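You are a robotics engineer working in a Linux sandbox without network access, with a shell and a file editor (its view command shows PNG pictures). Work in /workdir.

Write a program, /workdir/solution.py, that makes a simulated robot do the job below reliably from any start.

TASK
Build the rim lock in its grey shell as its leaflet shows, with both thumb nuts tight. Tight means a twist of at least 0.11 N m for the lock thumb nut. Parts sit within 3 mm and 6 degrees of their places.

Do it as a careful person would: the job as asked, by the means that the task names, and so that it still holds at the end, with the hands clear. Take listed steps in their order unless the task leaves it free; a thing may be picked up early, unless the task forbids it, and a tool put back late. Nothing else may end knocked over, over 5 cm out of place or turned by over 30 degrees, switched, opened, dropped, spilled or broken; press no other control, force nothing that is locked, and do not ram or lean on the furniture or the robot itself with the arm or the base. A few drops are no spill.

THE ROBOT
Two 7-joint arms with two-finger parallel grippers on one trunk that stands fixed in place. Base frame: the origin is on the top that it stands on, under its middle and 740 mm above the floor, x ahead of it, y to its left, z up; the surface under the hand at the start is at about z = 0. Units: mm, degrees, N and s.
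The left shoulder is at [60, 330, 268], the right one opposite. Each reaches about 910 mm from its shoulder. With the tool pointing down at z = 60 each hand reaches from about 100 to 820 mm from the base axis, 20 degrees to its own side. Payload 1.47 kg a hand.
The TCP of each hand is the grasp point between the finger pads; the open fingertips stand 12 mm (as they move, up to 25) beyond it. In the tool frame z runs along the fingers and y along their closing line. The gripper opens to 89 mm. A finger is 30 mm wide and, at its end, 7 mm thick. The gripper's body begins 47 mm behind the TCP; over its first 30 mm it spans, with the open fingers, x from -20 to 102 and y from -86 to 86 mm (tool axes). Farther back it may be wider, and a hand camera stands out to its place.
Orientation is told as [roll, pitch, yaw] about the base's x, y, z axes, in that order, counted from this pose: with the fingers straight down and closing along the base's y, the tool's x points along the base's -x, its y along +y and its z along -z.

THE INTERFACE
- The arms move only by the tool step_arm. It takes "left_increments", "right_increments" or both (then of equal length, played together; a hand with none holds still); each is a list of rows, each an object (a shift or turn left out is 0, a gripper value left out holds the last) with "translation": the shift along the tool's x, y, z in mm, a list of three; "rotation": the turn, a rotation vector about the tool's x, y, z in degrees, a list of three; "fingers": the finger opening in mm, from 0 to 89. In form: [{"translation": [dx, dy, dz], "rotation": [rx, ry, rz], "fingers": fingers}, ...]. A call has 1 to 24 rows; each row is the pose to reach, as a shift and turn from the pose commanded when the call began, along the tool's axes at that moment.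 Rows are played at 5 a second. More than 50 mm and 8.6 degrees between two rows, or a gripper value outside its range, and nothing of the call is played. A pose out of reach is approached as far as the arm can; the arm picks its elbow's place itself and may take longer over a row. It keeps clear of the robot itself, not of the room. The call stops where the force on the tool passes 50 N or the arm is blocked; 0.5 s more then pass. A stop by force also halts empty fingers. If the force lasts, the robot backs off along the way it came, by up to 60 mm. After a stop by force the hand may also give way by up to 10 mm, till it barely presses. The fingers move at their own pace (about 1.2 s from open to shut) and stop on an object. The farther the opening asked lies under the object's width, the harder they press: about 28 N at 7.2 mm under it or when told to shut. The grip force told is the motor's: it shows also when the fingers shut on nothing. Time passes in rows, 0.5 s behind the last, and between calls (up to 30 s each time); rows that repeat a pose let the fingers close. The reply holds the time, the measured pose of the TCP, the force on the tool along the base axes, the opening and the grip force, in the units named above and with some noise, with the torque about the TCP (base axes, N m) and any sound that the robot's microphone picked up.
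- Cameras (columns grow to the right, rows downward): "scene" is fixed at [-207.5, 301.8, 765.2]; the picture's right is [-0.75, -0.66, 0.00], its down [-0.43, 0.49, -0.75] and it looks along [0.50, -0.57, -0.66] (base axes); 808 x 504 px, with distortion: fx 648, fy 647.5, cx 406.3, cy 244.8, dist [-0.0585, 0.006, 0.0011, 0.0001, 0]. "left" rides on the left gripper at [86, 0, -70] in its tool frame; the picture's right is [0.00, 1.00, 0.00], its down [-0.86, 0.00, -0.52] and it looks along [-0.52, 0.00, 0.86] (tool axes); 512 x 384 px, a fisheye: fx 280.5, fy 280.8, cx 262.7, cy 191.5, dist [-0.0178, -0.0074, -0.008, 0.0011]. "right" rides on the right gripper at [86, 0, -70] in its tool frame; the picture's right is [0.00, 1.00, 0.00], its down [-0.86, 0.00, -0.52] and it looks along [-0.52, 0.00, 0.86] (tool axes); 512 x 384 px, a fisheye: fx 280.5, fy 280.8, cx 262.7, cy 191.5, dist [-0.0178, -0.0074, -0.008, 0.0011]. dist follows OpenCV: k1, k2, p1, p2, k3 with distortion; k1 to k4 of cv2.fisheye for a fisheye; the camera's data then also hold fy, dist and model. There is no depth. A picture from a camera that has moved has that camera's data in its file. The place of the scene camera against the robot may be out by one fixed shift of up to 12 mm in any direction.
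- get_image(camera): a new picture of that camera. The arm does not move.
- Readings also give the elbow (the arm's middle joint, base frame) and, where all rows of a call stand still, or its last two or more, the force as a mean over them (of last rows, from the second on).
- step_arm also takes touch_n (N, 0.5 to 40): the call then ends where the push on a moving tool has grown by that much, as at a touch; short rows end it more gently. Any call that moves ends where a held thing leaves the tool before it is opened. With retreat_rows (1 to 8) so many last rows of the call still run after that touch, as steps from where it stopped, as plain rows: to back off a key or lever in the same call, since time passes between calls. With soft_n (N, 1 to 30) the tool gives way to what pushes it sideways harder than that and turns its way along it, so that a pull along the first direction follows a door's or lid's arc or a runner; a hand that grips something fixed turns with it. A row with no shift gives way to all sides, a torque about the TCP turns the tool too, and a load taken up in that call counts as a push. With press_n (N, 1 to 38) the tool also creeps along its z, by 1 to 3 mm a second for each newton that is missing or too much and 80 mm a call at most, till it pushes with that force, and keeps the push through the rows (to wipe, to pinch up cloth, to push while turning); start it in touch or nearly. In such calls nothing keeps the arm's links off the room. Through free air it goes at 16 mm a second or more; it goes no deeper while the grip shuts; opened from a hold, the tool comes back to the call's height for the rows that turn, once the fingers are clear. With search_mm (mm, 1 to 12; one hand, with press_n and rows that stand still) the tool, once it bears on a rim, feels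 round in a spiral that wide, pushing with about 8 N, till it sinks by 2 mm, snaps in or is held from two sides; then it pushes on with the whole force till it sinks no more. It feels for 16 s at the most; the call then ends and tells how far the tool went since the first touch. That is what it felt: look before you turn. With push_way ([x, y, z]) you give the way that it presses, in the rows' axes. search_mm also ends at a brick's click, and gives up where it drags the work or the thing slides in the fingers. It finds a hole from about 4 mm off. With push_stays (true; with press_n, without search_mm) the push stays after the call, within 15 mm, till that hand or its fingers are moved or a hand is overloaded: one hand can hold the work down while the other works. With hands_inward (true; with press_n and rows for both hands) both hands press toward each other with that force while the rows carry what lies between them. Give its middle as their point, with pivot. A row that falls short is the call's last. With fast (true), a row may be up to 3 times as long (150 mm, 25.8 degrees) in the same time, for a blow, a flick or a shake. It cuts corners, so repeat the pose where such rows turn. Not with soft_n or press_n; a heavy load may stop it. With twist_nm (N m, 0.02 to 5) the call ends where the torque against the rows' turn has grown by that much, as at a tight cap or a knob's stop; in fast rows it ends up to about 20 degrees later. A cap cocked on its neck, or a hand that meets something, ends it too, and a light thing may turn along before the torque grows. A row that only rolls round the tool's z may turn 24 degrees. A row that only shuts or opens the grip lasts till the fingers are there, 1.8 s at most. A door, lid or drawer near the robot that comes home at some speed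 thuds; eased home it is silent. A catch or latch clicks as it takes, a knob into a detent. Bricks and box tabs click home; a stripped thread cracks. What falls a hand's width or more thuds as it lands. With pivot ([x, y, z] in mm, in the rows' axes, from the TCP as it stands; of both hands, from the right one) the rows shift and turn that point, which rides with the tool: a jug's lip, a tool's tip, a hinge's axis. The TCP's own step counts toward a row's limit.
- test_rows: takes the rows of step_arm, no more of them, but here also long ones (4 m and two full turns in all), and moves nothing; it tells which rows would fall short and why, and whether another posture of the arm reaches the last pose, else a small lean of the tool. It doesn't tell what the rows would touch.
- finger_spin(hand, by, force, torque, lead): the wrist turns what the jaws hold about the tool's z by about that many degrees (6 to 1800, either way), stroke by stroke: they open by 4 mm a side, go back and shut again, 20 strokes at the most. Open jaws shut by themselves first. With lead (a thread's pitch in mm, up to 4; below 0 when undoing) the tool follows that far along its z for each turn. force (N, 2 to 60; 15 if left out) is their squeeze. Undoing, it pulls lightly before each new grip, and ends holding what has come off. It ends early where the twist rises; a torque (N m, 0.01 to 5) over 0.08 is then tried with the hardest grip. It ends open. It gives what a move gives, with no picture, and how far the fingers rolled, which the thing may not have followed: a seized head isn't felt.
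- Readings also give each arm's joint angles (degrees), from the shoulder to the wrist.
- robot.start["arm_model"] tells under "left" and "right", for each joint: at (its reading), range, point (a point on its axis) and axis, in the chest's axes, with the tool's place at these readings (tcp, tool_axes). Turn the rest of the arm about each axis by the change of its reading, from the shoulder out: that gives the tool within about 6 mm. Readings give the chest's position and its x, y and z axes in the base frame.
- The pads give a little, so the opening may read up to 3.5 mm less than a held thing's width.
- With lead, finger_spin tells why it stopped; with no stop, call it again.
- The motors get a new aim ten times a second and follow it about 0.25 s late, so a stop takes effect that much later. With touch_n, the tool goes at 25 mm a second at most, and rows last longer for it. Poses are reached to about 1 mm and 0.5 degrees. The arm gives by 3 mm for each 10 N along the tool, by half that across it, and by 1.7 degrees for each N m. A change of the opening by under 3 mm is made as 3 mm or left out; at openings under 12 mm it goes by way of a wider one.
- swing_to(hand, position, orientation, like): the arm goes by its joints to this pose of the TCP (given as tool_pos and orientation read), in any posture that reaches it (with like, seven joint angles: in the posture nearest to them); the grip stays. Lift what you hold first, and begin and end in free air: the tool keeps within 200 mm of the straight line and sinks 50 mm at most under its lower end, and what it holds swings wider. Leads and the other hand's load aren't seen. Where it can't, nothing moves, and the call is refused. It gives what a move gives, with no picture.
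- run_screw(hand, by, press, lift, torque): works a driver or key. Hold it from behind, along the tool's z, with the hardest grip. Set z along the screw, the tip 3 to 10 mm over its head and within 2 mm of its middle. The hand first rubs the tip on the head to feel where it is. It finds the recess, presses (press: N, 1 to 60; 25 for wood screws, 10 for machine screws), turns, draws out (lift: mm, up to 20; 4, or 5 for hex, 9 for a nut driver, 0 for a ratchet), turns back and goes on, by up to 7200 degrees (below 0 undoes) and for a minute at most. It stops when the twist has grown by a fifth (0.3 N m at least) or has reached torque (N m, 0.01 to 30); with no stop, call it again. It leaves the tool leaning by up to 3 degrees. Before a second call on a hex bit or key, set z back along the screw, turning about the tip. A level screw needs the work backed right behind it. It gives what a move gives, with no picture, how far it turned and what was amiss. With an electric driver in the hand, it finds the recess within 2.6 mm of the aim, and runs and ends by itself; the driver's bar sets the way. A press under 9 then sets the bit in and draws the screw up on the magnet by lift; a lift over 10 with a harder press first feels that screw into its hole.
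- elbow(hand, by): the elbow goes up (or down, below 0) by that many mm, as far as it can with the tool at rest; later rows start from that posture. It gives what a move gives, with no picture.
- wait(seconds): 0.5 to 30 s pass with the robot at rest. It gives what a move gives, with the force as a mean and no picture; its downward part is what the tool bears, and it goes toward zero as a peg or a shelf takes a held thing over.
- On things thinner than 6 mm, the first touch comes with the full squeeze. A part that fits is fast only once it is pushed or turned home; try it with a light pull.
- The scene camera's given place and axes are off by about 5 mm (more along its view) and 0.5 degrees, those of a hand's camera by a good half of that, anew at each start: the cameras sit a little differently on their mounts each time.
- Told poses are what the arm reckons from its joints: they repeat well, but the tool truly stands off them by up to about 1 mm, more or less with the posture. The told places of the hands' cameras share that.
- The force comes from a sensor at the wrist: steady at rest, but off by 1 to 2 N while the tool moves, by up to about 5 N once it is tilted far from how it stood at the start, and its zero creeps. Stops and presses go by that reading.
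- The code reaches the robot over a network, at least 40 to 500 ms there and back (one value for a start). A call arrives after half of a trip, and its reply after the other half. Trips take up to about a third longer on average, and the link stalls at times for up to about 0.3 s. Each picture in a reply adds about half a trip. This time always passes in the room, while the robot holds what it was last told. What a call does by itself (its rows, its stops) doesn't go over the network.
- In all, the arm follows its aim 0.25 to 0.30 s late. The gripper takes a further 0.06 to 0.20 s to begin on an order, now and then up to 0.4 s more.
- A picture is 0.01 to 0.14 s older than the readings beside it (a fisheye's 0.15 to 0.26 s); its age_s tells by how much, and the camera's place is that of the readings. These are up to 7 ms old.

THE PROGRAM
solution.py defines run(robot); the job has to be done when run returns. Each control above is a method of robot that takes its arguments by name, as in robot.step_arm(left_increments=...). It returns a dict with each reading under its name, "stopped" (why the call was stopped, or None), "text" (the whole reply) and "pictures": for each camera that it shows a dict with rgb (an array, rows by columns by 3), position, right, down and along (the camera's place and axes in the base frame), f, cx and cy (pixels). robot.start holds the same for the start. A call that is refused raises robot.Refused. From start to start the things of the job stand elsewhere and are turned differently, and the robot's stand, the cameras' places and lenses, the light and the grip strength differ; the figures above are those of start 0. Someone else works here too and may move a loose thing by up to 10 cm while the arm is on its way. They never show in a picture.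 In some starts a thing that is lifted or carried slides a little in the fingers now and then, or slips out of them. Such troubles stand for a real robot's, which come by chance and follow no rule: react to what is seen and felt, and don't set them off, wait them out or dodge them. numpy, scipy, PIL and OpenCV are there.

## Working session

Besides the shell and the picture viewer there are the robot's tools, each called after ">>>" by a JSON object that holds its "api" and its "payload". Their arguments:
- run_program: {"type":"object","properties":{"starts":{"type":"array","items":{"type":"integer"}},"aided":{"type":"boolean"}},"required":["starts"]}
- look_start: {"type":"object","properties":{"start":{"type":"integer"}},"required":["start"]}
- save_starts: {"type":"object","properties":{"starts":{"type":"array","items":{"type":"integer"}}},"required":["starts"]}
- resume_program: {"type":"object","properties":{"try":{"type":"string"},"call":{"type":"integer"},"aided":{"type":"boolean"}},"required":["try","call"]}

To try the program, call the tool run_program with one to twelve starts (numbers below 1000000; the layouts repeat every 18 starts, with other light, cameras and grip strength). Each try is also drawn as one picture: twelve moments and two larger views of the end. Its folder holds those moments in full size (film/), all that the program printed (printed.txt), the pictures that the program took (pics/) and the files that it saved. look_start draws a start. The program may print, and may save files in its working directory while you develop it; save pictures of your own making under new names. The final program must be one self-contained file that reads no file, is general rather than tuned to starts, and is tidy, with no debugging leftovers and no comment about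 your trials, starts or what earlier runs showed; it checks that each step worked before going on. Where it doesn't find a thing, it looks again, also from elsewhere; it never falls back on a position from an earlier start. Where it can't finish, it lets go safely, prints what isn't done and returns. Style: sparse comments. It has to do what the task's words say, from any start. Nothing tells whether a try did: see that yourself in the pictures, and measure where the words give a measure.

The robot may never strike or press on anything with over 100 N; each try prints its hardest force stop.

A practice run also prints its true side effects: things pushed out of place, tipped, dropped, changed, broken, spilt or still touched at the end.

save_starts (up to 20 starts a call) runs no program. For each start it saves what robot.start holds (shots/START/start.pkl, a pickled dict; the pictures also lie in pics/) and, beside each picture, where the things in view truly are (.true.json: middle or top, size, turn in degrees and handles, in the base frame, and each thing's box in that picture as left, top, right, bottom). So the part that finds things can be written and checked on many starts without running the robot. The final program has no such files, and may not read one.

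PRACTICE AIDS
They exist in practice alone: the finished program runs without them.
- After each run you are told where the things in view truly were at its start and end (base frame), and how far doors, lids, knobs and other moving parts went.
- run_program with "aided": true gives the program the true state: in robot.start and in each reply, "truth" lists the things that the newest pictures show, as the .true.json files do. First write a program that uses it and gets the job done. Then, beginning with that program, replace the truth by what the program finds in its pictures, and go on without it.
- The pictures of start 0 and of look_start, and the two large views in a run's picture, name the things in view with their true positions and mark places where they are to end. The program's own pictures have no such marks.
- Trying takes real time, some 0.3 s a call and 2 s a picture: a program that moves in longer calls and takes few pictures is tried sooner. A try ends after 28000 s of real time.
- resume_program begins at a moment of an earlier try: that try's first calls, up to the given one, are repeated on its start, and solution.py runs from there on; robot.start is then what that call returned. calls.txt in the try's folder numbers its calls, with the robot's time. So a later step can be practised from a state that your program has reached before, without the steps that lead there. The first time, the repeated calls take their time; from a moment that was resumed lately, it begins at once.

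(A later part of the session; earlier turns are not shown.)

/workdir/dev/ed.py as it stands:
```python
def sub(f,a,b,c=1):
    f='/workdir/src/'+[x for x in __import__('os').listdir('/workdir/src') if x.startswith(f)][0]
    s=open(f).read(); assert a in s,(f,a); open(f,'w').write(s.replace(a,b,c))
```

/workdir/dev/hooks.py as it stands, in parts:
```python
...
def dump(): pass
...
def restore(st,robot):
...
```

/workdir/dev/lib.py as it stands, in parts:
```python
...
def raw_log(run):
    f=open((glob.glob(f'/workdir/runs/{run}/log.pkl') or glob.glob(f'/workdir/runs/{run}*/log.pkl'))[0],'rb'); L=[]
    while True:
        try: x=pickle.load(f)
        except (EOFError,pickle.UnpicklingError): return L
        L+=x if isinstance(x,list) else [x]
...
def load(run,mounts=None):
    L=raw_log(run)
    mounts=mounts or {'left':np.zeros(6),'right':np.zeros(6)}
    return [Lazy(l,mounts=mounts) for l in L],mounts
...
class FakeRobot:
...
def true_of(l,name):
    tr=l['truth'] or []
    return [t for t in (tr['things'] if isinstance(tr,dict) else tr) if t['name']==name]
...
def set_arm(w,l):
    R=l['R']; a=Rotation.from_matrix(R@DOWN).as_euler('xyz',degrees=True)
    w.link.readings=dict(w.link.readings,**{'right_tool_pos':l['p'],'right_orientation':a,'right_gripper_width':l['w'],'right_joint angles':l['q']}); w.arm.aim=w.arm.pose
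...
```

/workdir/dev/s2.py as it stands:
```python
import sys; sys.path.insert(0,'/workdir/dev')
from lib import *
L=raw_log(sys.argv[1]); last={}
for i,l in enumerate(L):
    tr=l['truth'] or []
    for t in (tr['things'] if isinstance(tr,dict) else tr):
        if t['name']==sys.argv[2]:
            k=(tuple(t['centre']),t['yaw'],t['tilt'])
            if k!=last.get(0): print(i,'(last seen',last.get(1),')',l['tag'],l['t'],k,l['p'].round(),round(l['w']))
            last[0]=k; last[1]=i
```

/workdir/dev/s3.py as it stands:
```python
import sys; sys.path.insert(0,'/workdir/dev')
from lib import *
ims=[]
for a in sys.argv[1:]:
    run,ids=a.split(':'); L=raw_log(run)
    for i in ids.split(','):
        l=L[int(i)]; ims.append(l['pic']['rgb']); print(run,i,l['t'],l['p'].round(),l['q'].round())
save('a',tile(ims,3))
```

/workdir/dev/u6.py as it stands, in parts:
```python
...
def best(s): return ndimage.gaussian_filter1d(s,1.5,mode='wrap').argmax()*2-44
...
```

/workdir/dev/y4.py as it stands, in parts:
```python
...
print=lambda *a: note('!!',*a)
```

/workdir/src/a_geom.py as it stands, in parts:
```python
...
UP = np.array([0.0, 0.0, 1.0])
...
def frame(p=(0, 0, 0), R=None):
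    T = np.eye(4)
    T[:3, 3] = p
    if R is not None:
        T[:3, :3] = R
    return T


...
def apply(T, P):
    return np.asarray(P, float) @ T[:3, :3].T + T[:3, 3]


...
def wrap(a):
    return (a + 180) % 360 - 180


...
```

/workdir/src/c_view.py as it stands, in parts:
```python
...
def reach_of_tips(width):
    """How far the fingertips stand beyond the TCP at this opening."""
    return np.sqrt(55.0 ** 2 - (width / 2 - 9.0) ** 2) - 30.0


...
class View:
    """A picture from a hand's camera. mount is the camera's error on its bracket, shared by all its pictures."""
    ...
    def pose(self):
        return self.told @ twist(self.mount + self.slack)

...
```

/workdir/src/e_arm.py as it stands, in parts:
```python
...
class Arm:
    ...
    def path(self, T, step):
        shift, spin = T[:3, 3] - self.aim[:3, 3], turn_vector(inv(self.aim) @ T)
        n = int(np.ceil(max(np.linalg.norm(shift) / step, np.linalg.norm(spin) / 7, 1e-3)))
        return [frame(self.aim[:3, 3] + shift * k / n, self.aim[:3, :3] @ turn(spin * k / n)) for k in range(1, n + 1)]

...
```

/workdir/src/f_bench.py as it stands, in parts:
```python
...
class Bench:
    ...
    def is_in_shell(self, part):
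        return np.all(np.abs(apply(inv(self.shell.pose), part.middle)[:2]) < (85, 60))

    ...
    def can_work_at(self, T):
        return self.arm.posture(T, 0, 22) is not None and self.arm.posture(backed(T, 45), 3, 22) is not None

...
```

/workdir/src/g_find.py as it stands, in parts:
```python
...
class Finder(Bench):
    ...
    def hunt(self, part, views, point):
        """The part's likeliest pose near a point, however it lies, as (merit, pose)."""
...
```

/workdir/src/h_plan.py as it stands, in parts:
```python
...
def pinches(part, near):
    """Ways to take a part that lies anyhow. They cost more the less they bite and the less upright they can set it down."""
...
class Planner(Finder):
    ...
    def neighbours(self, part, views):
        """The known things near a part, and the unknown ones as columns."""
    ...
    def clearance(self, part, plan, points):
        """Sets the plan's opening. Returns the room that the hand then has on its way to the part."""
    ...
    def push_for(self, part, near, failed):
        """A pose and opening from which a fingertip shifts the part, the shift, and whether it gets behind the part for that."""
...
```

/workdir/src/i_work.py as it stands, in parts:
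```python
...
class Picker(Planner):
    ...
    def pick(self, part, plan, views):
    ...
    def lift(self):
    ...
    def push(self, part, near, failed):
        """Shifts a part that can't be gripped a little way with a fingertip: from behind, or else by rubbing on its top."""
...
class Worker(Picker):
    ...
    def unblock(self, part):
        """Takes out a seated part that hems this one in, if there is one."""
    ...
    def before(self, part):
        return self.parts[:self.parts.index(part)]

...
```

>>> {"api": "run_program", "payload": {"starts": [2,5,7,9,12,16], "aided": true}}

```text
start 2: the program ran to its end; ended at 1510 s after 936 calls; force stops 0; side effects: none; picture: runs/030_start2/film.png
truly, at the start (base frame, mm): dead bolt middle [463.0, -216.0, 9.0], turned 107.0 degrees; brass lock lever middle [322.0, -33.0, 18.0], turned -88.0 degrees; black lock lever middle [266.0, -28.0, 18.0], turned -90.0 degrees; copper lock lever middle [215.0, -30.0, 18.0], turned -90.0 degrees; latch bolt middle [211.0, 122.0, 9.0], turned 147.0 degrees; lock follower middle [252.0, -354.0, 10.0], turned -141.0 degrees; latch spring middle [218.0, -297.0, 5.0], turned 170.0 degrees; lock cover middle [247.0, -556.0, 16.0], turned -5.0 degrees; door knob middle [460.0, -396.0, 38.0], turned 126.0 degrees; lock thumb nut middle [397.0, -615.0, 7.0], turned -155.0 degrees; lock thumb nut middle [138.0, -232.0, 7.0], turned 47.0 degrees; rim lock leaflet middle [626.0, -241.0, 133.0], turned -90.0 degrees
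truly, at the end (base frame, mm): dead bolt middle [322.0, -219.0, 31.0], turned -90.0 degrees; brass lock lever middle [322.0, -243.0, 27.0], turned -89.0 degrees; black lock lever middle [321.0, -243.0, 30.0], turned -89.0 degrees; copper lock lever middle [321.0, -243.0, 33.0], turned -88.0 degrees; latch bolt middle [379.0, -224.0, 31.0], turned -90.0 degrees; lock follower middle [360.0, -262.0, 32.0], turned -89.0 degrees; latch spring middle [383.0, -306.0, 27.0], turned -90.0 degrees; lock cover middle [350.0, -250.0, 50.0], turned -90.0 degrees; door knob middle [460.0, -396.0, 38.0], turned 126.0 degrees; lock thumb nut middle [397.0, -615.0, 7.0], turned -155.0 degrees; lock thumb nut middle [138.0, -232.0, 7.0], turned 47.0 degrees; rim lock leaflet middle [626.0, -241.0, 133.0], turned -90.0 degrees; black dimmer knob middle [225.0, 390.0, 17.0], turned -90.0 degrees

start 5: the program ran to its end; ended at 2525 s after 1449 calls; force stops 0; side effects: none; picture: runs/030_start5/film.png
truly, at the start (base frame, mm): dead bolt middle [371.0, 168.0, 9.0], turned 15.0 degrees; brass lock lever middle [120.0, 31.0, 18.0], turned 2.0 degrees; black lock lever middle [132.0, -37.0, 18.0], turned 10.0 degrees; copper lock lever middle [130.0, -85.0, 18.0], turned 0.0 degrees; latch bolt middle [66.0, 132.0, 9.0], turned -30.0 degrees; lock follower middle [187.0, 165.0, 10.0], turned 61.0 degrees; latch spring middle [577.0, -140.0, 5.0], turned -166.0 degrees; lock cover middle [670.0, 76.0, 15.0], turned 56.0 degrees; door knob middle [355.0, -182.0, 38.0], turned 29.0 degrees; lock thumb nut middle [509.0, 42.0, 7.0], turned -141.0 degrees; lock thumb nut middle [459.0, -65.0, 7.0], turned 122.0 degrees; rim lock leaflet middle [363.0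, 320.0, 133.0], turned 2.0 degrees
truly, at the end (base frame, mm): dead bolt middle [320.0, 22.0, 31.0], turned 0.0 degrees; brass lock lever middle [343.0, 21.0, 27.0], turned 3.0 degrees; black lock lever middle [343.0, 23.0, 30.0], turned -1.0 degrees; copper lock lever middle [343.0, 21.0, 33.0], turned 1.0 degrees; latch bolt middle [324.0, 79.0, 31.0], turned 0.0 degrees; lock follower middle [363.0, 61.0, 32.0], turned -6.0 degrees; latch spring middle [405.0, 83.0, 27.0], turned -180.0 degrees; lock cover middle [351.0, 50.0, 50.0], turned 0.0 degrees; door knob middle [362.0, 54.0, 64.0], turned 0.0 degrees; lock thumb nut middle [408.0, 22.0, 52.0], turned -149.0 degrees; lock thumb nut middle [310.0, 53.0, 52.0], turned 113.0 degrees; rim lock leaflet middle [363.0, 320.0, 133.0], turned 2.0 degrees

start 7: the program ran to its end; ended at 2491 s after 1307 calls; force stops 0; side effects: none; picture: runs/030_start7/film.png
truly, at the start (base frame, mm): dead bolt middle [340.0, -95.0, 9.0], turned 116.0 degrees; brass lock lever middle [272.0, -128.0, 18.0], turned -83.0 degrees; black lock lever middle [225.0, -128.0, 18.0], turned -92.0 degrees; copper lock lever middle [177.0, -128.0, 18.0], turned -84.0 degrees; latch bolt middle [413.0, -243.0, 9.0], turned 102.0 degrees; lock follower middle [145.0, -413.0, 10.0], turned 16.0 degrees; latch spring middle [56.0, -93.0, 5.0], turned -28.0 degrees; lock cover middle [369.0, -673.0, 15.0], turned -76.0 degrees; door knob middle [397.0, -448.0, 38.0], turned 153.0 degrees; lock thumb nut middle [192.0, -239.0, 7.0], turned -70.0 degrees; lock thumb nut middle [436.0, -374.0, 7.0], turned 14.0 degrees; rim lock leaflet middle [565.0, -342.0, 133.0], turned -89.0 degrees; brass cover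 plate middle [340.0, 215.0, 20.0], turned -90.0 degrees
truly, at the end (base frame, mm): dead bolt middle [271.0, -319.0, 31.0], turned -90.0 degrees; brass lock lever middle [271.0, -343.0, 27.0], turned -87.0 degrees; black lock lever middle [272.0, -342.0, 30.0], turned -89.0 degrees; copper lock lever middle [271.0, -343.0, 33.0], turned -87.0 degrees; latch bolt middle [329.0, -323.0, 31.0], turned -90.0 degrees; lock follower middle [310.0, -362.0, 32.0], turned -90.0 degrees; lock cover middle [299.0, -350.0, 50.0], turned -90.0 degrees; door knob middle [397.0, -448.0, 38.0], turned 153.0 degrees; lock thumb nut middle [303.0, -310.0, 52.0], turned -109.0 degrees; lock thumb nut middle [272.0, -408.0, 52.0], turned -35.0 degrees; rim lock leaflet middle [565.0, -342.0, 133.0], turned -89.0 degrees

start 9: the program ran to its end; ended at 1229 s after 788 calls; force stops 0; side effects: none; picture: runs/030_start9/film.png
truly, at the start (base frame, mm): dead bolt middle [428.0, -48.0, 9.0], turned 29.0 degrees; brass lock lever middle [318.0, -222.0, 18.0], turned -79.0 degrees; black lock lever middle [259.0, -222.0, 18.0], turned -84.0 degrees; copper lock lever middle [211.0, -239.0, 18.0], turned -85.0 degrees; latch bolt middle [236.0, -108.0, 9.0], turned 76.0 degrees; lock follower middle [175.0, -475.0, 10.0], turned -33.0 degrees; latch spring middle [138.0, -545.0, 5.0], turned -167.0 degrees; lock cover middle [400.0, -675.0, 20.0], turned -90.0 degrees; door knob middle [56.0, -602.0, 38.0], turned -135.0 degrees; lock thumb nut middle [481.0, -725.0, 7.0], turned -95.0 degrees; lock thumb nut middle [216.0, -530.0, 7.0], turned -76.0 degrees; brass cover plate middle [390.0, 115.0, 20.0], turned -90.0 degrees; yellow dimmer knob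 middle [225.0, 86.0, 17.0], turned -90.0 degrees; blue dimmer knob middle [225.0, 138.0, 17.0], turned -90.0 degrees
truly, at the end (base frame, mm): dead bolt middle [322.0, -419.0, 31.0], turned -90.0 degrees; brass lock lever middle [321.0, -443.0, 27.0], turned -88.0 degrees; black lock lever middle [322.0, -444.0, 30.0], turned -90.0 degrees; copper lock lever middle [322.0, -442.0, 33.0], turned -89.0 degrees; latch bolt middle [379.0, -423.0, 31.0], turned -90.0 degrees; lock follower middle [361.0, -462.0, 32.0], turned -89.0 degrees; latch spring middle [383.0, -504.0, 27.0], turned -89.0 degrees; lock cover middle [350.0, -451.0, 50.0], turned -90.0 degrees; door knob middle [56.0, -602.0, 38.0], turned -135.0 degrees; lock thumb nut middle [481.0, -725.0, 7.0], turned -95.0 degrees; lock thumb nut middle [216.0, -530.0, 7.0], turned -76.0 degrees; rim lock leaflet middle [596.0, -356.0, 133.0], turned -92.0 degrees

start 12: the program ran to its end; ended at 1683 s after 991 calls; force stops 0; side effects: none; picture: runs/030_start12/film.png
truly, at the start (base frame, mm): dead bolt middle [267.0, 97.0, 9.0], turned -151.0 degrees; brass lock lever middle [325.0, -30.0, 18.0], turned -90.0 degrees; black lock lever middle [271.0, -23.0, 18.0], turned -84.0 degrees; copper lock lever middle [215.0, -30.0, 18.0], turned -90.0 degrees; latch bolt middle [394.0, -23.0, 9.0], turned 75.0 degrees; lock follower middle [150.0, -94.0, 10.0], turned -138.0 degrees; lock cover middle [394.0, -571.0, 16.0], turned 128.0 degrees; door knob middle [187.0, -641.0, 38.0], turned -62.0 degrees; lock thumb nut middle [122.0, -233.0, 7.0], turned 97.0 degrees; lock thumb nut middle [199.0, -282.0, 7.0], turned -25.0 degrees; rim lock leaflet middle [619.0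, -250.0, 133.0], turned -90.0 degrees; brass cover plate middle [390.0, 315.0, 20.0], turned -90.0 degrees
truly, at the end (base frame, mm): dead bolt middle [322.0, -220.0, 31.0], turned -90.0 degrees; brass lock lever middle [321.0, -243.0, 27.0], turned -89.0 degrees; black lock lever middle [322.0, -243.0, 30.0], turned -90.0 degrees; copper lock lever middle [322.0, -243.0, 33.0], turned -89.0 degrees; latch bolt middle [379.0, -223.0, 31.0], turned -90.0 degrees; lock cover middle [350.0, -250.0, 50.0], turned -89.0 degrees; door knob middle [187.0, -641.0, 38.0], turned -62.0 degrees; lock thumb nut middle [353.0, -210.0, 52.0], turned 49.0 degrees; lock thumb nut middle [199.0, -282.0, 7.0], turned -25.0 degrees; rim lock leaflet middle [619.0, -250.0, 133.0], turned -90.0 degrees

start 16: the program ran to its end; ended at 3789 s after 2385 calls; force stops 0; side effects: none; picture: runs/030_start16/film.png
truly, at the start (base frame, mm): dead bolt middle [397.0, -115.0, 9.0], turned 22.0 degrees; brass lock lever middle [324.0, -23.0, 18.0], turned -80.0 degrees; black lock lever middle [256.0, -21.0, 18.0], turned -91.0 degrees; copper lock lever middle [216.0, -25.0, 18.0], turned -89.0 degrees; latch bolt middle [542.0, 29.0, 9.0], turned -19.0 degrees; lock follower middle [205.0, -197.0, 10.0], turned -145.0 degrees; latch spring middle [386.0, -9.0, 5.0], turned -116.0 degrees; lock cover middle [453.0, -545.0, 16.0], turned -10.0 degrees; door knob middle [311.0, -509.0, 38.0], turned 7.0 degrees; lock thumb nut middle [366.0, -393.0, 7.0], turned 100.0 degrees; lock thumb nut middle [164.0, -468.0, 7.0], turned -81.0 degrees; rim lock leaflet middle [608.0, -236.0, 133.0], turned -86.0 degrees
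truly, at the end (base frame, mm): dead bolt middle [322.0, -219.0, 31.0], turned -90.0 degrees; brass lock lever middle [322.0, -243.0, 27.0], turned -91.0 degrees; black lock lever middle [323.0, -243.0, 30.0], turned -91.0 degrees; copper lock lever middle [322.0, -243.0, 33.0], turned -89.0 degrees; latch bolt middle [379.0, -224.0, 31.0], turned -90.0 degrees; lock follower middle [361.0, -262.0, 32.0], turned -89.0 degrees; latch spring middle [382.0, -306.0, 27.0], turned -90.0 degrees; lock cover middle [350.0, -250.0, 50.0], turned -90.0 degrees; door knob middle [154.0, -351.0, 15.0], turned -31.0 degrees; lock thumb nut middle [353.0, -210.0, 52.0], turned 121.0 degrees; lock thumb nut middle [322.0, -308.0, 52.0], turned -48.0 degrees; rim lock leaflet middle [608.0, -236.0, 133.0], turned -86.0 degrees; black dimmer knob middle [225.0, 390.0, 17.0], turned -90.0 degrees
```

```bash
cd /workdir; awk '/DROP knob/{k=1} k' runs/030_start16/notes.txt | grep -v "recognise\|    shell" | cut -c1-150 | head -60; tail -2 runs/030_start16/notes.txt; grep "check follower\|spindle\|check knob" runs/030_start5/notes.txt | cut -c1-170 | tail -22; python dev/s2.py 030_start5 "lock follower" | tail -5
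```

```text
DROP knob
STATE 2 knob 1923.70 202
!! drop; trying again
  hunt -23 (415.55 -301.61 46.60) -12.74 38.15 (((163.00 -325.00 15.00) 14.00 72))
  hunt -11 (286.28 -287.13 53.44) -22.85 23.37 (((163.00 -325.00 15.00) 14.00 72))
spotted (knob) missing
  hunt 184 (163.18 -325.29 15.38) -76.58 71.70 (((163.00 -325.00 15.00) 14.00 72))
  hunt 168 (163.47 -325.28 15.36) -76.42 71.70 (((163.00 -325.00 15.00) 14.00 72))
    test every row is in reach
    test every row is in reach
    test every row is in reach
    test right hand would fall short: row 1, 2 (row 1: the arm would meet the robot's body; short by 1.0 mm and 4.0 degrees; no clear posture reaches 
    test right hand would fall short: row 1, 2 (row 1: the arm would meet the robot's body; short by 1.0 mm and 4.0 degrees; no clear posture reaches 
    test right hand would fall short: row 1, 2 (row 1: the arm would meet the robot's body; short by 1.0 mm and 4.0 degrees; no clear posture reaches 
    test right hand would fall short: row 1, 2 (row 1: the arm would meet the robot's body; short by 1.0 mm and 4.0 degrees; no clear posture reaches 
    test right hand would fall short: row 1, 2 (row 1: the arm would meet the robot's body; short by 1.0 mm and 4.0 degrees; no clear posture reaches 
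    test right hand would fall short: row 1, 2 (row 1: the arm would meet the robot's body; short by 1.0 mm and 3.0 degrees; no clear posture reaches 
    test right hand would fall short: row 1, 2 (row 1: the arm would meet the robot's body; short by 1.0 mm and 3.0 degrees; no clear posture reaches 
    test right hand would fall short: row 1, 2 (row 1: the arm would meet the robot's body; short by 1.0 mm and 3.0 degrees; no clear posture reaches 
    test right hand would fall short: row 1, 2 (row 1: the arm would meet the robot's body; short by 1.0 mm and 3.0 degrees; no clear posture reaches 
    test right hand would fall short: row 1, 2 (row 1: the arm would meet the robot's body; short by 0.0 mm and 3.0 degrees; no clear posture reaches 
    test right hand would fall short: row 1, 2 (row 1: the arm would meet the robot's body; short by 0.0 mm and 3.0 degrees; no clear posture reaches 
    test right hand would fall short: row 1, 2 (row 1: the arm would meet the robot's body; short by 0.0 mm and 3.0 degrees; no clear posture reaches 
    test right hand would fall short: row 1, 2 (row 1: the arm would meet the robot's body; short by 0.0 mm and 3.0 degrees; no clear posture reaches 
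    test right hand would fall short: row 2 (row 2: the arm would meet the robot's body; short by 49.0 mm and 2.0 degrees; no clear posture reaches th
    test right hand would fall short: row 2 (row 2: the arm would meet the robot's body; short by 49.0 mm and 2.0 degrees; no clear posture reaches th
    test right hand would fall short: row 2 (row 2: the arm would meet the robot's body; short by 50.0 mm and 3.0 degrees; no clear posture reaches th
    test right hand would fall short: row 2 (row 2: the arm would meet the robot's body; short by 50.0 mm and 3.0 degrees; no clear posture reaches th
    test right hand would fall short: row 1, 2 (row 1: the arm would meet the robot's body; short by 1.0 mm and 4.0 degrees; no clear posture reaches 
    test right hand would fall short: row 2 (row 2: the arm would meet the robot's body; short by 49.0 mm and 2.0 degrees; no clear posture reaches th
    test right hand would fall short: row 2 (row 2: the arm would meet the robot's body; short by 49.0 mm and 2.0 degrees; no clear posture reaches th
    test every row is in reach
    test every row is in reach
    test every row is in reach
  plan (0 42 0) 29.70 cost 62.36 span 46.80 opening 51.80 seat True
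  pick 1.91 [#258 true [163.0, -325.0, 15.0] yaw 14.0 tilt 72 | est [ 163.5 -325.3   15.4] -76.4]
  touch 14.84
!! the fingers met something above the knob; trying again
  hunt 167 (163.27 -325.20 15.28) -76.37 71.83 (((163.00 -325.00 15.00) 14.00 72))
    test every row is in reach
    test every row is in reach
    test right hand would fall short: row 1, 2 (row 1: the arm would meet the robot's body; short by 1.0 mm and 4.0 degrees; no clear posture reaches 
    test right hand would fall short: row 1, 2 (row 1: the arm would meet the robot's body; short by 1.0 mm and 4.0 degrees; no clear posture reaches 
    test right hand would fall short: row 1, 2 (row 1: the arm would meet the robot's body; short by 1.0 mm and 4.0 degrees; no clear posture reaches 
    test right hand would fall short: row 1, 2 (row 1: the arm would meet the robot's body; short by 1.0 mm and 4.0 degrees; no clear posture reaches 
    test right hand would fall short: row 1, 2 (row 1: the arm would meet the robot's body; short by 1.0 mm and 4.0 degrees; no clear posture reaches 
    test right hand would fall short: row 1, 2 (row 1: the arm would meet the robot's body; short by 1.0 mm and 4.0 degrees; no clear posture reaches 
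    test right hand would fall short: row 1, 2 (row 1: the arm would meet the robot's body; short by 1.0 mm and 4.0 degrees; no clear posture reaches 
    test right hand would fall short: row 1, 2 (row 1: the arm would meet the robot's body; short by 1.0 mm and 3.0 degrees; no clear posture reaches 
    test right hand would fall short: row 1, 2 (row 1: the arm would meet the robot's body; short by 1.0 mm and 3.0 degrees; no clear posture reaches 
    test right hand would fall short: row 1, 2 (row 1: the arm would meet the robot's body; short by 0.0 mm and 3.0 degrees; no clear posture reaches 
    test right hand would fall short: row 1, 2 (row 1: the arm would meet the robot's body; short by 0.0 mm and 3.0 degrees; no clear posture reaches 
    test right hand would fall short: row 1, 2 (row 1: the arm would meet the robot's body; short by 0.0 mm and 3.0 degrees; no clear posture reaches 
    test right hand would fall short: row 1, 2 (row 1: the arm would meet the robot's body; short by 0.0 mm and 3.0 degrees; no clear posture reaches 
    test right hand would fall short: row 2 (row 2: the arm would meet the robot's body; short by 49.0 mm and 3.0 degrees; no clear posture reaches th
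    test right hand would fall short: row 2 (row 2: the arm would meet the robot's body; short by 49.0 mm and 3.0 degrees; no clear posture reaches th
    test right hand would fall short: row 2 (row 2: the arm would meet the robot's body; short by 50.0 mm and 3.0 degrees; no clear posture reaches th
    test right hand would fall short: row 2 (row 2: the arm would meet the robot's body; short by 50.0 mm and 3.0 degrees; no clear posture reaches th
    test right hand would fall short: row 1, 2 (row 1: the arm would meet the robot's body; short by 1.0 mm and 4.0 degrees; no clear posture reaches 
    test right hand would fall short: row 2 (row 2: the arm would meet the robot's body; short by 50.0 mm and 2.0 degrees; no clear posture reaches th
!! Defeat('the knob is not in its place')
!! Not in place: knob.
  check follower (0.43 0.15 1.23) 1.30 (0.76 339) [#209 true [362.0, 61.0, 32.0] yaw 0.0 tilt 0 | est [362.9  60.5  31.8] -1.3]
  check follower (0.44 0.13 1.35) 1.30 (0.76 339) [#209 true [362.0, 61.0, 32.0] yaw 0.0 tilt 0 | est [362.9  60.4  31.8] -1.3]
    spindle 18 [#250 true [355.0, -182.0, 38.0] yaw 29.0 tilt 0 | est [ 354.8 -181.8   37.6] 33.0]
    spindle -10 [#250 true [355.0, -182.0, 38.0] yaw 29.0 tilt 0 | est [ 354.8 -181.8   37.6] 23.0]
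    spindle 0 [#251 true [355.0, -182.0, 38.0] yaw 29.0 tilt 0 | est [ 355.1 -182.1   37.6] 23.0]
    spindle 2 [#252 true [355.0, -182.0, 38.0] yaw 29.0 tilt 1 | est [ 355.4 -182.4   37.6] 25.0]
    spindle 0 [#260 true [362.0, 54.0, 64.0] yaw -9.0 tilt 0 | est [353.3  58.1  66.1] -113.8]
    spindle 0 [#261 true [372.0, 56.0, 117.0] yaw 15.0 tilt 28 | est [362.2  55.4 114.4] -91.2]
    spindle 0 [#262 true [372.0, 54.0, 101.0] yaw 15.0 tilt 28 | est [362.3  53.9  99. ] -91.2]
    spindle 0 [#263 true [372.0, 54.0, 102.0] yaw 15.0 tilt 28 | est [361.9  54.3  99.8] -91.7]
  check knob (9.58 2.72 1.23) 0.72 (0.25 597) [#278 true [381.0, 61.0, 67.0] yaw 59.0 tilt 60 | est [358.5  62.4  61.1] -91.3]
    spindle 42 [#286 true [381.0, 61.0, 67.0] yaw 59.0 tilt 60 | est [381.8  61.2  68.1] 109.4]
    spindle 0 [#287 true [361.0, 55.0, 114.0] yaw 1.0 tilt 1 | est [362.5  54.8 114.9] 88.7]
    spindle 0 [#288 true [360.0, 55.0, 99.0] yaw 1.0 tilt 1 | est [361.4  53.9  99. ] 88.7]
    spindle 2 [#289 true [361.0, 55.0, 99.0] yaw 2.0 tilt 1 | est [362.1  53.8  99.5] 91.1]
  check knob (0.12 0.27 1.23) 1.79 (0.75 581) [#293 true [362.0, 54.0, 64.0] yaw 0.0 tilt 0 | est [362.5  53.8  63.6] 88.7]
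204 (last seen 203 ) follower 1396.3 ((362.0, 60.0, 71.0), -1.0, 0) [363.  51.  99.] 18
205 (last seen 204 ) follower 1398.8 ((362.0, 61.0, 55.0), -1.0, 0) [363.  51.  84.] 18
206 (last seen 205 ) follower 1413.7 ((362.0, 61.0, 32.0), 0.0, 0) [352.  46. 151.] 88
253 (last seen 252 ) knob 2060.4 ((363.0, 61.0, 32.0), -8.0, 0) [352.  46. 151.] 89
290 (last seen 289 ) knob 2509.2 ((363.0, 61.0, 32.0), -6.0, 0) [352.  45. 151.] 89
```

```bash
cd /workdir; awk '/DROP knob/{k=1} k' runs/030_start16/notes.txt | grep "plan\|touch\|!!\|push\|rub\|width\|hunt" | sed 's/; trying again//; s/the fingers met something above the knob/MET/; s/\.[0-9][0-9]\([ )]\)/\1/g; s/(((.*//' | tr -d '\n' | sed 's/  hunt/\nhunt/g' | cut -c1-220 | tail -24; python dev/s3.py 030_start16:255,256,258; for d in runs/02[678]_start*; do python - $d <<'E'
import sys; sys.path.insert(0,'/workdir/dev')
from lib import *
L=raw_log(sys.argv[1][5:]); f=[t for l in L for t in true_of(l,'lock follower')][-1]; k=[t for l in L for t in true_of(l,'door knob')][-1]; c=[t for l in L for t in true_of(l,'lock cover')][-1]
print(sys.argv[1][-2:],int(wrap(f['yaw']-c['yaw'])),int((k['yaw']-c['yaw']+45)%90-45),end=' | ')
E
done
```

```text
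!! drop
hunt -23 (415 -301 46) -12 38 
hunt -11 (286 -287 53) -22 23 
hunt 184 (163 -325 15) -76 71 
hunt 168 (163 -325 15) -76 71   plan (0 42 0) 29 cost 62 span 46 opening 51 seat True  touch 14.84!! MET
hunt 167 (163 -325 15) -76 71   plan (0 42 0) 32 cost 107 span 46 opening 51 seat True  touch 1.27!! MET
hunt 171 (163 -325 15) -76 71   plan pinch 41 cost 112 span 38 opening 43 seat False  width 36.40!! stopped on the way
hunt 160 (159 -329 15) -78 73   plan (0 42 0) 34 cost 77 span 46 opening 51 seat True  touch 26.30!! MET
hunt 163 (159 -329 15) -77 74   plan pinch 44 cost 112 span 38 opening 41 seat False  touch 25.36!! MET
hunt 162 (159 -329 15) -77 73   plan pinch 45 cost 112 span 38 opening 43 seat False  width 35.60!! stopped on the way
hunt 161 (157 -336 15) -76 73   plan (0 42 0) 34 cost 81 span 46 opening 51 seat True  touch 26.20!! MET
hunt 170 (157 -336 15) -76 73   plan pinch 43 cost 112 span 38 opening 43 seat False  touch 25.30!! MET
hunt 160 (157 -336 15) -75 74   plan pinch 44 cost 112 span 38 opening 43 seat False  touch 23.68!! MET
hunt 165 (157 -336 15) -76 74   plan pinch 51 cost 113 span 38 opening 48 seat False  width 37.40!! stopped on the way
hunt 165 (157 -336 15) -75 74   plan (0 42 0) 34 cost 76 span 46 opening 51 seat True  touch 27.33!! MET
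hunt 164 (157 -336 15) -75 74   plan (0 42 0) 34 cost 112 span 46 opening 51 seat True  touch 19.86!! MET
hunt 164 (157 -336 15) -74 73   plan pinch 43 cost 112 span 38 opening 43 seat False  width 36.00!! stopped on the way
hunt 160 (156 -337 15) -73 73   plan (0 42 0) 33 cost 74 span 46 opening 51 seat True  touch 14.52!! MET
hunt 162 (156 -338 15) -72 73   plan (0 42 0) 33 cost 110 span 46 opening 51 seat True  touch 25.73!! MET
hunt 166 (156 -337 15) -73 74   plan pinch 44 cost 112 span 38 opening 43 seat False  width 35.60!! stopped on the way
hunt 161 (154 -339 15) -71 73   plan (0 42 0) 31 cost 76 span 46 opening 51 seat True  touch 5.32!! MET
hunt 161 (154 -340 15) -70 73   plan pinch 42 cost 108 span 19 opening 29 seat False  width 23.00!! stopped on the way
hunt 164 (153 -350 15) -78 73   plan (0 42 0) 34 cost 76 span 46 opening 51 seat True  touch 25.73!! MET!! Defeat('the knob is not in its place')!! Not in place: knob.
030_start16 255 2194.7 [ 190. -258.   94.] [ 21. -48.   1. 176.   6.  66. 146.]
030_start16 256 2200.2 [ 193. -324.   95.] [  3. -29.   0. 167.  -0.  72.   0.]
030_start16 258 2245.8 [ 216. -313.   74.] [  9. -20.   0. 164.  -2.  65.  -3.]
40 -1 2 | 41 0 -1 | 42 1 1 | 43 0 0 | 44 1 1 | 45 57 -45 | 46 -2 -3 | 47 -1 -3 | 48 -2 -4 | 49 2 2 | 50 -1 -1 | 51 -1 -1 | 52 -2 -3 | 53 1 -44 | 54 -1 -10 | 55 1 1 | 56 3 2 | 57 1 1 | 
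```

View /workdir/v/a.png

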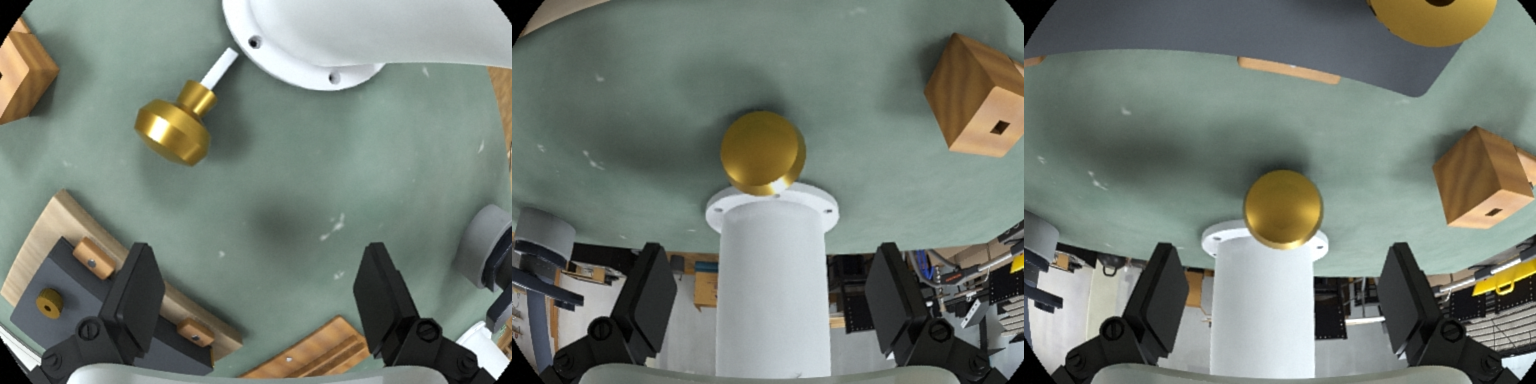

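```bash
cd /workdir; awk '/DROP knob/{k=1} k' runs/030_start16/notes.txt | grep "STOP" | cut -c1-220; cat > dev/c6.py <<'E'
from h3 import *
st=pickle.load(open('/workdir/runs/030_start16/state_2.pkl','rb')); w=restore(st,FakeRobot(0)); L=raw_log('030_start16'); k=w.named['knob']
vs=[View(l['pic'],w.arm.mount,frame(l['p'],l['R']),l['w']) for l in L[253:258]]; set_arm(w,L[257])
k.pose=None; m,k.pose=w.hunt(k,vs,np.array([163,-325,15.])); near=w.neighbours(k,vs); pickle.dump((k.pose,near),open('/tmp/k.pkl','wb'))
w.clears_body=lambda T,o: True
for p in sorted(pinches(k,near[near[:,2]>k.bottom+.7]),key=lambda p:p.cost)[:400:12]:
    T=k.pose@p.hold; print(round(p.cost),round(p.span),apply(p.hold,UP*reach_of_tips(p.span)).round(),T[:3,2].round(2),round(w.clearance(k,p,near),1),w.can_work_at(T))
E
cd dev; python c6.py
```

```text
  STOP stopped in row 2 (right hand): the held thing left the tool; the commanded pose is now the measured one 0.43 0.18 (224.20 -301.00 74.10) 0.00 ()
  STOP stopped in row 2 (right hand): the held thing left the tool; the commanded pose is now the measured one 0.71 0.10 (222.50 -306.50 71.50) 0.00 ()
  STOP stopped in row 2 (right hand): the held thing left the tool; the commanded pose is now the measured one 0.90 0.33 (215.60 -299.80 68.80) 8.30 ()
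  STOP stopped in row 2 (right hand): the held thing left the tool; the commanded pose is now the measured one 0.49 0.22 (221.50 -318.30 70.90) 0.00 ()
  STOP stopped in row 2 (right hand): the held thing left the tool; the commanded pose is now the measured one 0.26 0.27 (220.50 -318.00 71.40) 0.00 ()
  STOP stopped in row 2 (right hand): the held thing left the tool; the commanded pose is now the measured one 0.39 0.23 (183.70 -393.80 69.90) 0.00 ()
101 45 [-0.  5. 47.] [ 0. -0. -1.] -7.8 False
101 45 [-0.  3. 49.] [ 0. -0. -1.] 12.0 False
101 45 [-0.  5. 50.] [ 0. -0. -1.] -7.8 False
101 45 [-0.  9. 50.] [ 0. -0. -1.] 15.0 False
102 45 [-0.  8. 49.] [ 0.25  0.06 -0.97] -21.3 False
102 45 [-0. 12. 50.] [ 0.25  0.06 -0.97] -20.8 False
102 45 [-0. 11. 40.] [-0.25 -0.06 -0.97] 12.2 False
102 45 [-0. 11. 51.] [ 0.25  0.06 -0.97] -19.4 False
102 45 [-0.  3. 47.] [-0.25 -0.06 -0.97] 12.8 False
102 45 [-0.  3. 47.] [-0.25 -0.06 -0.97] -9.4 False
102 45 [-0. -0. 49.] [-0.25 -0.06 -0.97] -9.4 False
102 45 [-0. 21. 64.] [ 0.25  0.06 -0.97] -7.8 False
103 43 [-2. -4. 53.] [ 0.3   0.07 -0.95] -34.0 False
103 43 [ 6. -4. 53.] [ 0.3   0.07 -0.95] -35.9 False
104 45 [-0. 10. 51.] [ 0.49  0.12 -0.87] -35.5 False
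104 45 [-0. 12. 52.] [ 0.49  0.12 -0.87] -35.8 False
104 45 [-0. 14. 53.] [ 0.49  0.12 -0.87] -35.9 False
104 45 [-0. -2. 47.] [-0.49 -0.12 -0.87] -4.3 True
104 45 [-0.  2. 44.] [-0.49 -0.12 -0.87] -1.1 False
104 45 [-0. 14. 54.] [ 0.49  0.12 -0.87] -35.7 False
104 45 [-0. -1. 49.] [-0.49 -0.12 -0.87] -4.5 True
104 45 [-0.  1. 49.] [-0.49 -0.12 -0.87] 3.5 False
104 45 [-0.  4. 63.] [ 0.49  0.12 -0.87] -35.4 False
104 43 [-11.  -4.  53.] [ 0.3   0.07 -0.95] -32.6 False
105 45 [-0. 12. 54.] [ 0.62  0.15 -0.77] -32.8 False
105 45 [-0. 12. 53.] [ 0.65  0.16 -0.74] -32.8 False
105 45 [-0.  4. 33.] [-0.62 -0.15 -0.77] -15.7 True
105 45 [-0. -1. 45.] [-0.62 -0.15 -0.77] -15.6 True
105 45 [-0.  6. 60.] [ 0.62  0.15 -0.77] -33.4 False
105 45 [-0.  9. 56.] [ 0.65  0.16 -0.74] -31.3 False
105 45 [-0.  2. 66.] [ 0.65  0.16 -0.74] -32.8 False
105 45 [-0.  5. 33.] [-0.65 -0.16 -0.74] 10.6 False
105 45 [-0. 12. 60.] [ 0.65  0.16 -0.74] -32.8 False
105 45 [-0.  4. 43.] [-0.65 -0.16 -0.74] 15.0 False
```

```bash
cd /workdir; cat > /tmp/e6.py <<'E'
import sys; sys.path.insert(0,'/workdir/dev')
from ed import sub
sub('h_','''            pads = [(y > y.max(1''','''            taper = sum(np.where(bite > -3, side * q[:, 1], -1e4).max(1) for side in (1, -1)) - width if part.period < 180 else 0
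            pads = [(y > y.max(1''')
sub('h_','''(width < 78) & (under < 0.5))''','''(width < 78) & (under < 0.5) & (taper < 1))''')
sub('d_t','''(100, 72) if self.is_knob''','''(45, 72) if self.is_knob''')
E
python /tmp/e6.py; cat > dev/c6.py <<'E'
from h3 import *
st=pickle.load(open('/workdir/runs/030_start16/state_2.pkl','rb')); w=restore(st,FakeRobot(0)); k=w.named['knob']
k.pose,near=pickle.load(open('/tmp/k.pkl','rb'))
w.clears_body=lambda T,o: True
n=0
for p in sorted(pinches(k,near[near[:,2]>k.bottom+.7]),key=lambda p:p.cost):
    T=k.pose@p.hold
    if w.clearance(k,p,near)>-1 and w.can_work_at(T):
        print(round(p.cost),round(p.span),apply(p.hold,UP*reach_of_tips(p.span)).round(),T[:3,2].round(2),T[:3,1].round(2),round(w.clearance(k,p,near),1)); n+=1
        if n>14: break
t=time.time(); print(w.push_for(k,near,[]),time.time()-t)
E
cd dev; python c6.py
```

```text
56 20 [14. -8. 61.] [ 0.08  0.68 -0.73] [-0.92 -0.22 -0.31] 3.4
56 20 [14. -8. 61.] [ 0.08  0.68 -0.73] [-0.92 -0.22 -0.31] 3.4
56 20 [14. -8. 61.] [ 0.08  0.68 -0.73] [-0.92 -0.22 -0.31] 3.4
56 20 [14. -8. 61.] [ 0.08  0.68 -0.73] [-0.92 -0.22 -0.31] 3.4
56 42 [-19.   2.  58.] [-0.65 -0.16 -0.75] [-0.73 -0.18  0.67] 1.9
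56 42 [-19.   2.  58.] [-0.65 -0.16 -0.75] [-0.73 -0.18  0.67] 1.9
56 42 [-19.   2.  58.] [-0.65 -0.16 -0.75] [ 0.73  0.18 -0.67] 1.9
56 42 [-19.   2.  58.] [-0.65 -0.16 -0.75] [ 0.73  0.18 -0.67] 1.9
57 42 [-19.   2.  58.] [-0.65 -0.16 -0.75] [-0.73 -0.18  0.67] 1.9
57 42 [-19.   2.  58.] [-0.65 -0.16 -0.75] [-0.73 -0.18  0.67] 1.9
57 42 [-19.   2.  58.] [-0.65 -0.16 -0.75] [-0.73 -0.18  0.67] 1.9
57 42 [-19.   2.  58.] [-0.65 -0.16 -0.75] [-0.73 -0.18  0.67] 1.9
57 42 [-19.   2.  58.] [-0.65 -0.16 -0.75] [ 0.73  0.18 -0.67] 1.9
57 42 [-19.   2.  58.] [-0.65 -0.16 -0.75] [ 0.73  0.18 -0.67] 1.9
57 42 [-19.   2.  58.] [-0.65 -0.16 -0.75] [ 0.73  0.18 -0.67] 1.9
  push 21.54 (84.25 -196.83 12.52) (0.42 -0.26 -0.87) 0 (-4.23 17.50 0.00) True
(array([[   0.9 ,    0.35,   -0.26,  159.47],
       [   0.22,   -0.88,   -0.42, -324.24],
       [  -0.37,    0.32,   -0.87,   55.69],
       [   0.  ,    0.  ,    0.  ,    1.  ]]), 0, array([17.5 ,  4.23,  0.  ]), np.True_) 420.1950361728668
```

```bash
cd /workdir; cat > /tmp/e7.py <<'E'
import sys; sys.path.insert(0,'/workdir/dev')
from ed import sub
sub('h_','''                costs = [plan.cost for plan in pinches(part, near - way * d) if plan.span > 7]
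''','''                if self.is_in_shell(part):
                    costs = [plan.cost for plan in pinches(part, near - way * d) if plan.span > 7]
                else:
                    costs = [40 + abs(np.linalg.norm(part.middle + way * d - self.arm.base) - 380) / 2 - start / 2]
''')
sub('h_','''        walls = near[spatial''','''        start = abs(np.linalg.norm(part.middle - self.arm.base) - 380)
        walls = near[spatial''')
sub('h_','''costs = [40 + abs(np.linalg.norm(part.middle + way * d - self.arm.base) - 380) / 2 - start / 2]''','''costs = [40 + (self.remoteness(part.middle + way * d) - self.remoteness(part.middle)) / 2]''')
sub('h_','''        start = abs(np.linalg.norm(part.middle - self.arm.base) - 380)
''','')
sub('h_','''    def seat_for(self''','''    def remoteness(self, points):
        """How far from the distance at which the arm works best."""
        return np.abs(np.linalg.norm(points - self.arm.base, axis=-1) - 380)

    def seat_for(self''')
sub('h_','''cost = np.abs(np.linalg.norm(spots - self.arm.base, axis=1) - 380) / 40 +''','''cost = self.remoteness(spots) / 40 +''')
sub('i_','''        awkward = plan and (plan.room < 0.5 - 2 * (across < 6 and height < 3 and angle < 10) or plan.cost > 45 + 100 * part.is_knob)
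        if not plan or (awkward and self.is_in_shell(part)):
            if self.tries % 4 == 0 and not aside and self.unblock(part):
                return False
            if not plan or plan.room < -2 or self.tries % 4 != 3:
                self.push(part, near, self.pushes)
                return False
        failed.append(plan.hold)
        self.pick(part, plan, views)
        failed.clear()
        self.tries = 0
        if not on_stud:
            from_shell, early = self.is_in_shell(part), not all(other.seated for other in self.before(part))
            self.lift()
''','''        from_shell, early = self.is_in_shell(part), not all(other.seated for other in self.before(part))
        tight = plan and (plan.room < 0.5 - 2 * (across < 6 and height < 3 and angle < 10) or plan.cost > 45 + 100 * part.is_knob)
        if self.tries % 4 == 0 and from_shell and not aside and self.unblock(part):
            return False
        if self.tries % 4 == 0 or not plan or (tight and from_shell and (plan.room < -2 or self.tries % 4 < 3)):
            self.push(part, near, self.pushes)
            return False
        failed.append(plan.hold)
        self.pick(part, plan, views)
        if not on_stud:
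            self.lift()
            failed.clear()
            self.tries = 0
''')
E
python /tmp/e7.py; sed -n '/def attempt/,/def install/p' src/i_work.py; cd dev; sed -i 's/if n>14/if n>0/' c6.py; python c6.py; grep -h "left the tool" ../runs/02[678]*/notes.txt ../runs/030*/notes.txt | wc -l;  grep -h "left the tool" ../runs/02[678]*/notes.txt | awk '{print $5}' | sort -n | uniq -c | tr '\n' ' '
```

```text
    def attempt(self, part, aside, failed):
        """Takes the part one step nearer to its place. True once it is there."""
        before, views = part.pose, self.find(part)
        if not aside and not part.is_nut and self.sits(part) and self.confirm(part):
            return True
        if before is None or gap(before, part.pose)[0] > 5:
            failed.clear()
            self.pushes = []
        near, (across, height, angle) = self.neighbours(part, views), self.offset(part)
        plan, on_stud = self.choose(part, near, failed), part.is_nut and across < 2.5 and height < 8 and angle < 4
        self.tries += 1
        from_shell, early = self.is_in_shell(part), not all(other.seated for other in self.before(part))
        tight = plan and (plan.room < 0.5 - 2 * (across < 6 and height < 3 and angle < 10) or plan.cost > 45 + 100 * part.is_knob)
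        if self.tries % 4 == 0 and from_shell and not aside and self.unblock(part):
            return False
        if self.tries % 4 == 0 or not plan or (tight and from_shell and (plan.room < -2 or self.tries % 4 < 3)):
            self.push(part, near, self.pushes)
            return False
        failed.append(plan.hold)
        self.pick(part, plan, views)
        if not on_stud:
            self.lift()
            failed.clear()
            self.tries = 0
            if plan.seat is None or aside or early:
                self.put_down(part)
                if (from_shell or early) and not aside and not self.named["cover"].seated:
                    self.record = self.portraits()
                    self.review(part)
                return aside
            self.set_in(part)
        if part.is_nut:
            self.tighten(part)
        else:
            self.let_go(self.target(), plan.grip.spare)
        return self.confirm(part)

    def install(self, part, aside=False):
56 20 [14. -8. 61.] [ 0.08  0.68 -0.73] [-0.92 -0.22 -0.31] 3.4
  push 4.28 (84.25 -196.83 12.52) (0.42 -0.26 -0.87) 0 (-5.64 23.33 0.00) True
(array([[   0.9 ,    0.35,   -0.26,  159.47],
       [   0.22,   -0.88,   -0.42, -324.24],
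       [  -0.37,    0.32,   -0.87,   55.69],
       [   0.  ,    0.  ,    0.  ,    1.  ]]), 0, array([23.33,  5.64,  0.  ]), np.True_) 4.3288352489471436
31
      3 1       5 2       1 3       3 4       1 5       1 6       2 8       2 10       1 11       1 13       1 14       1 15       1 18       1 21       1 22 
```

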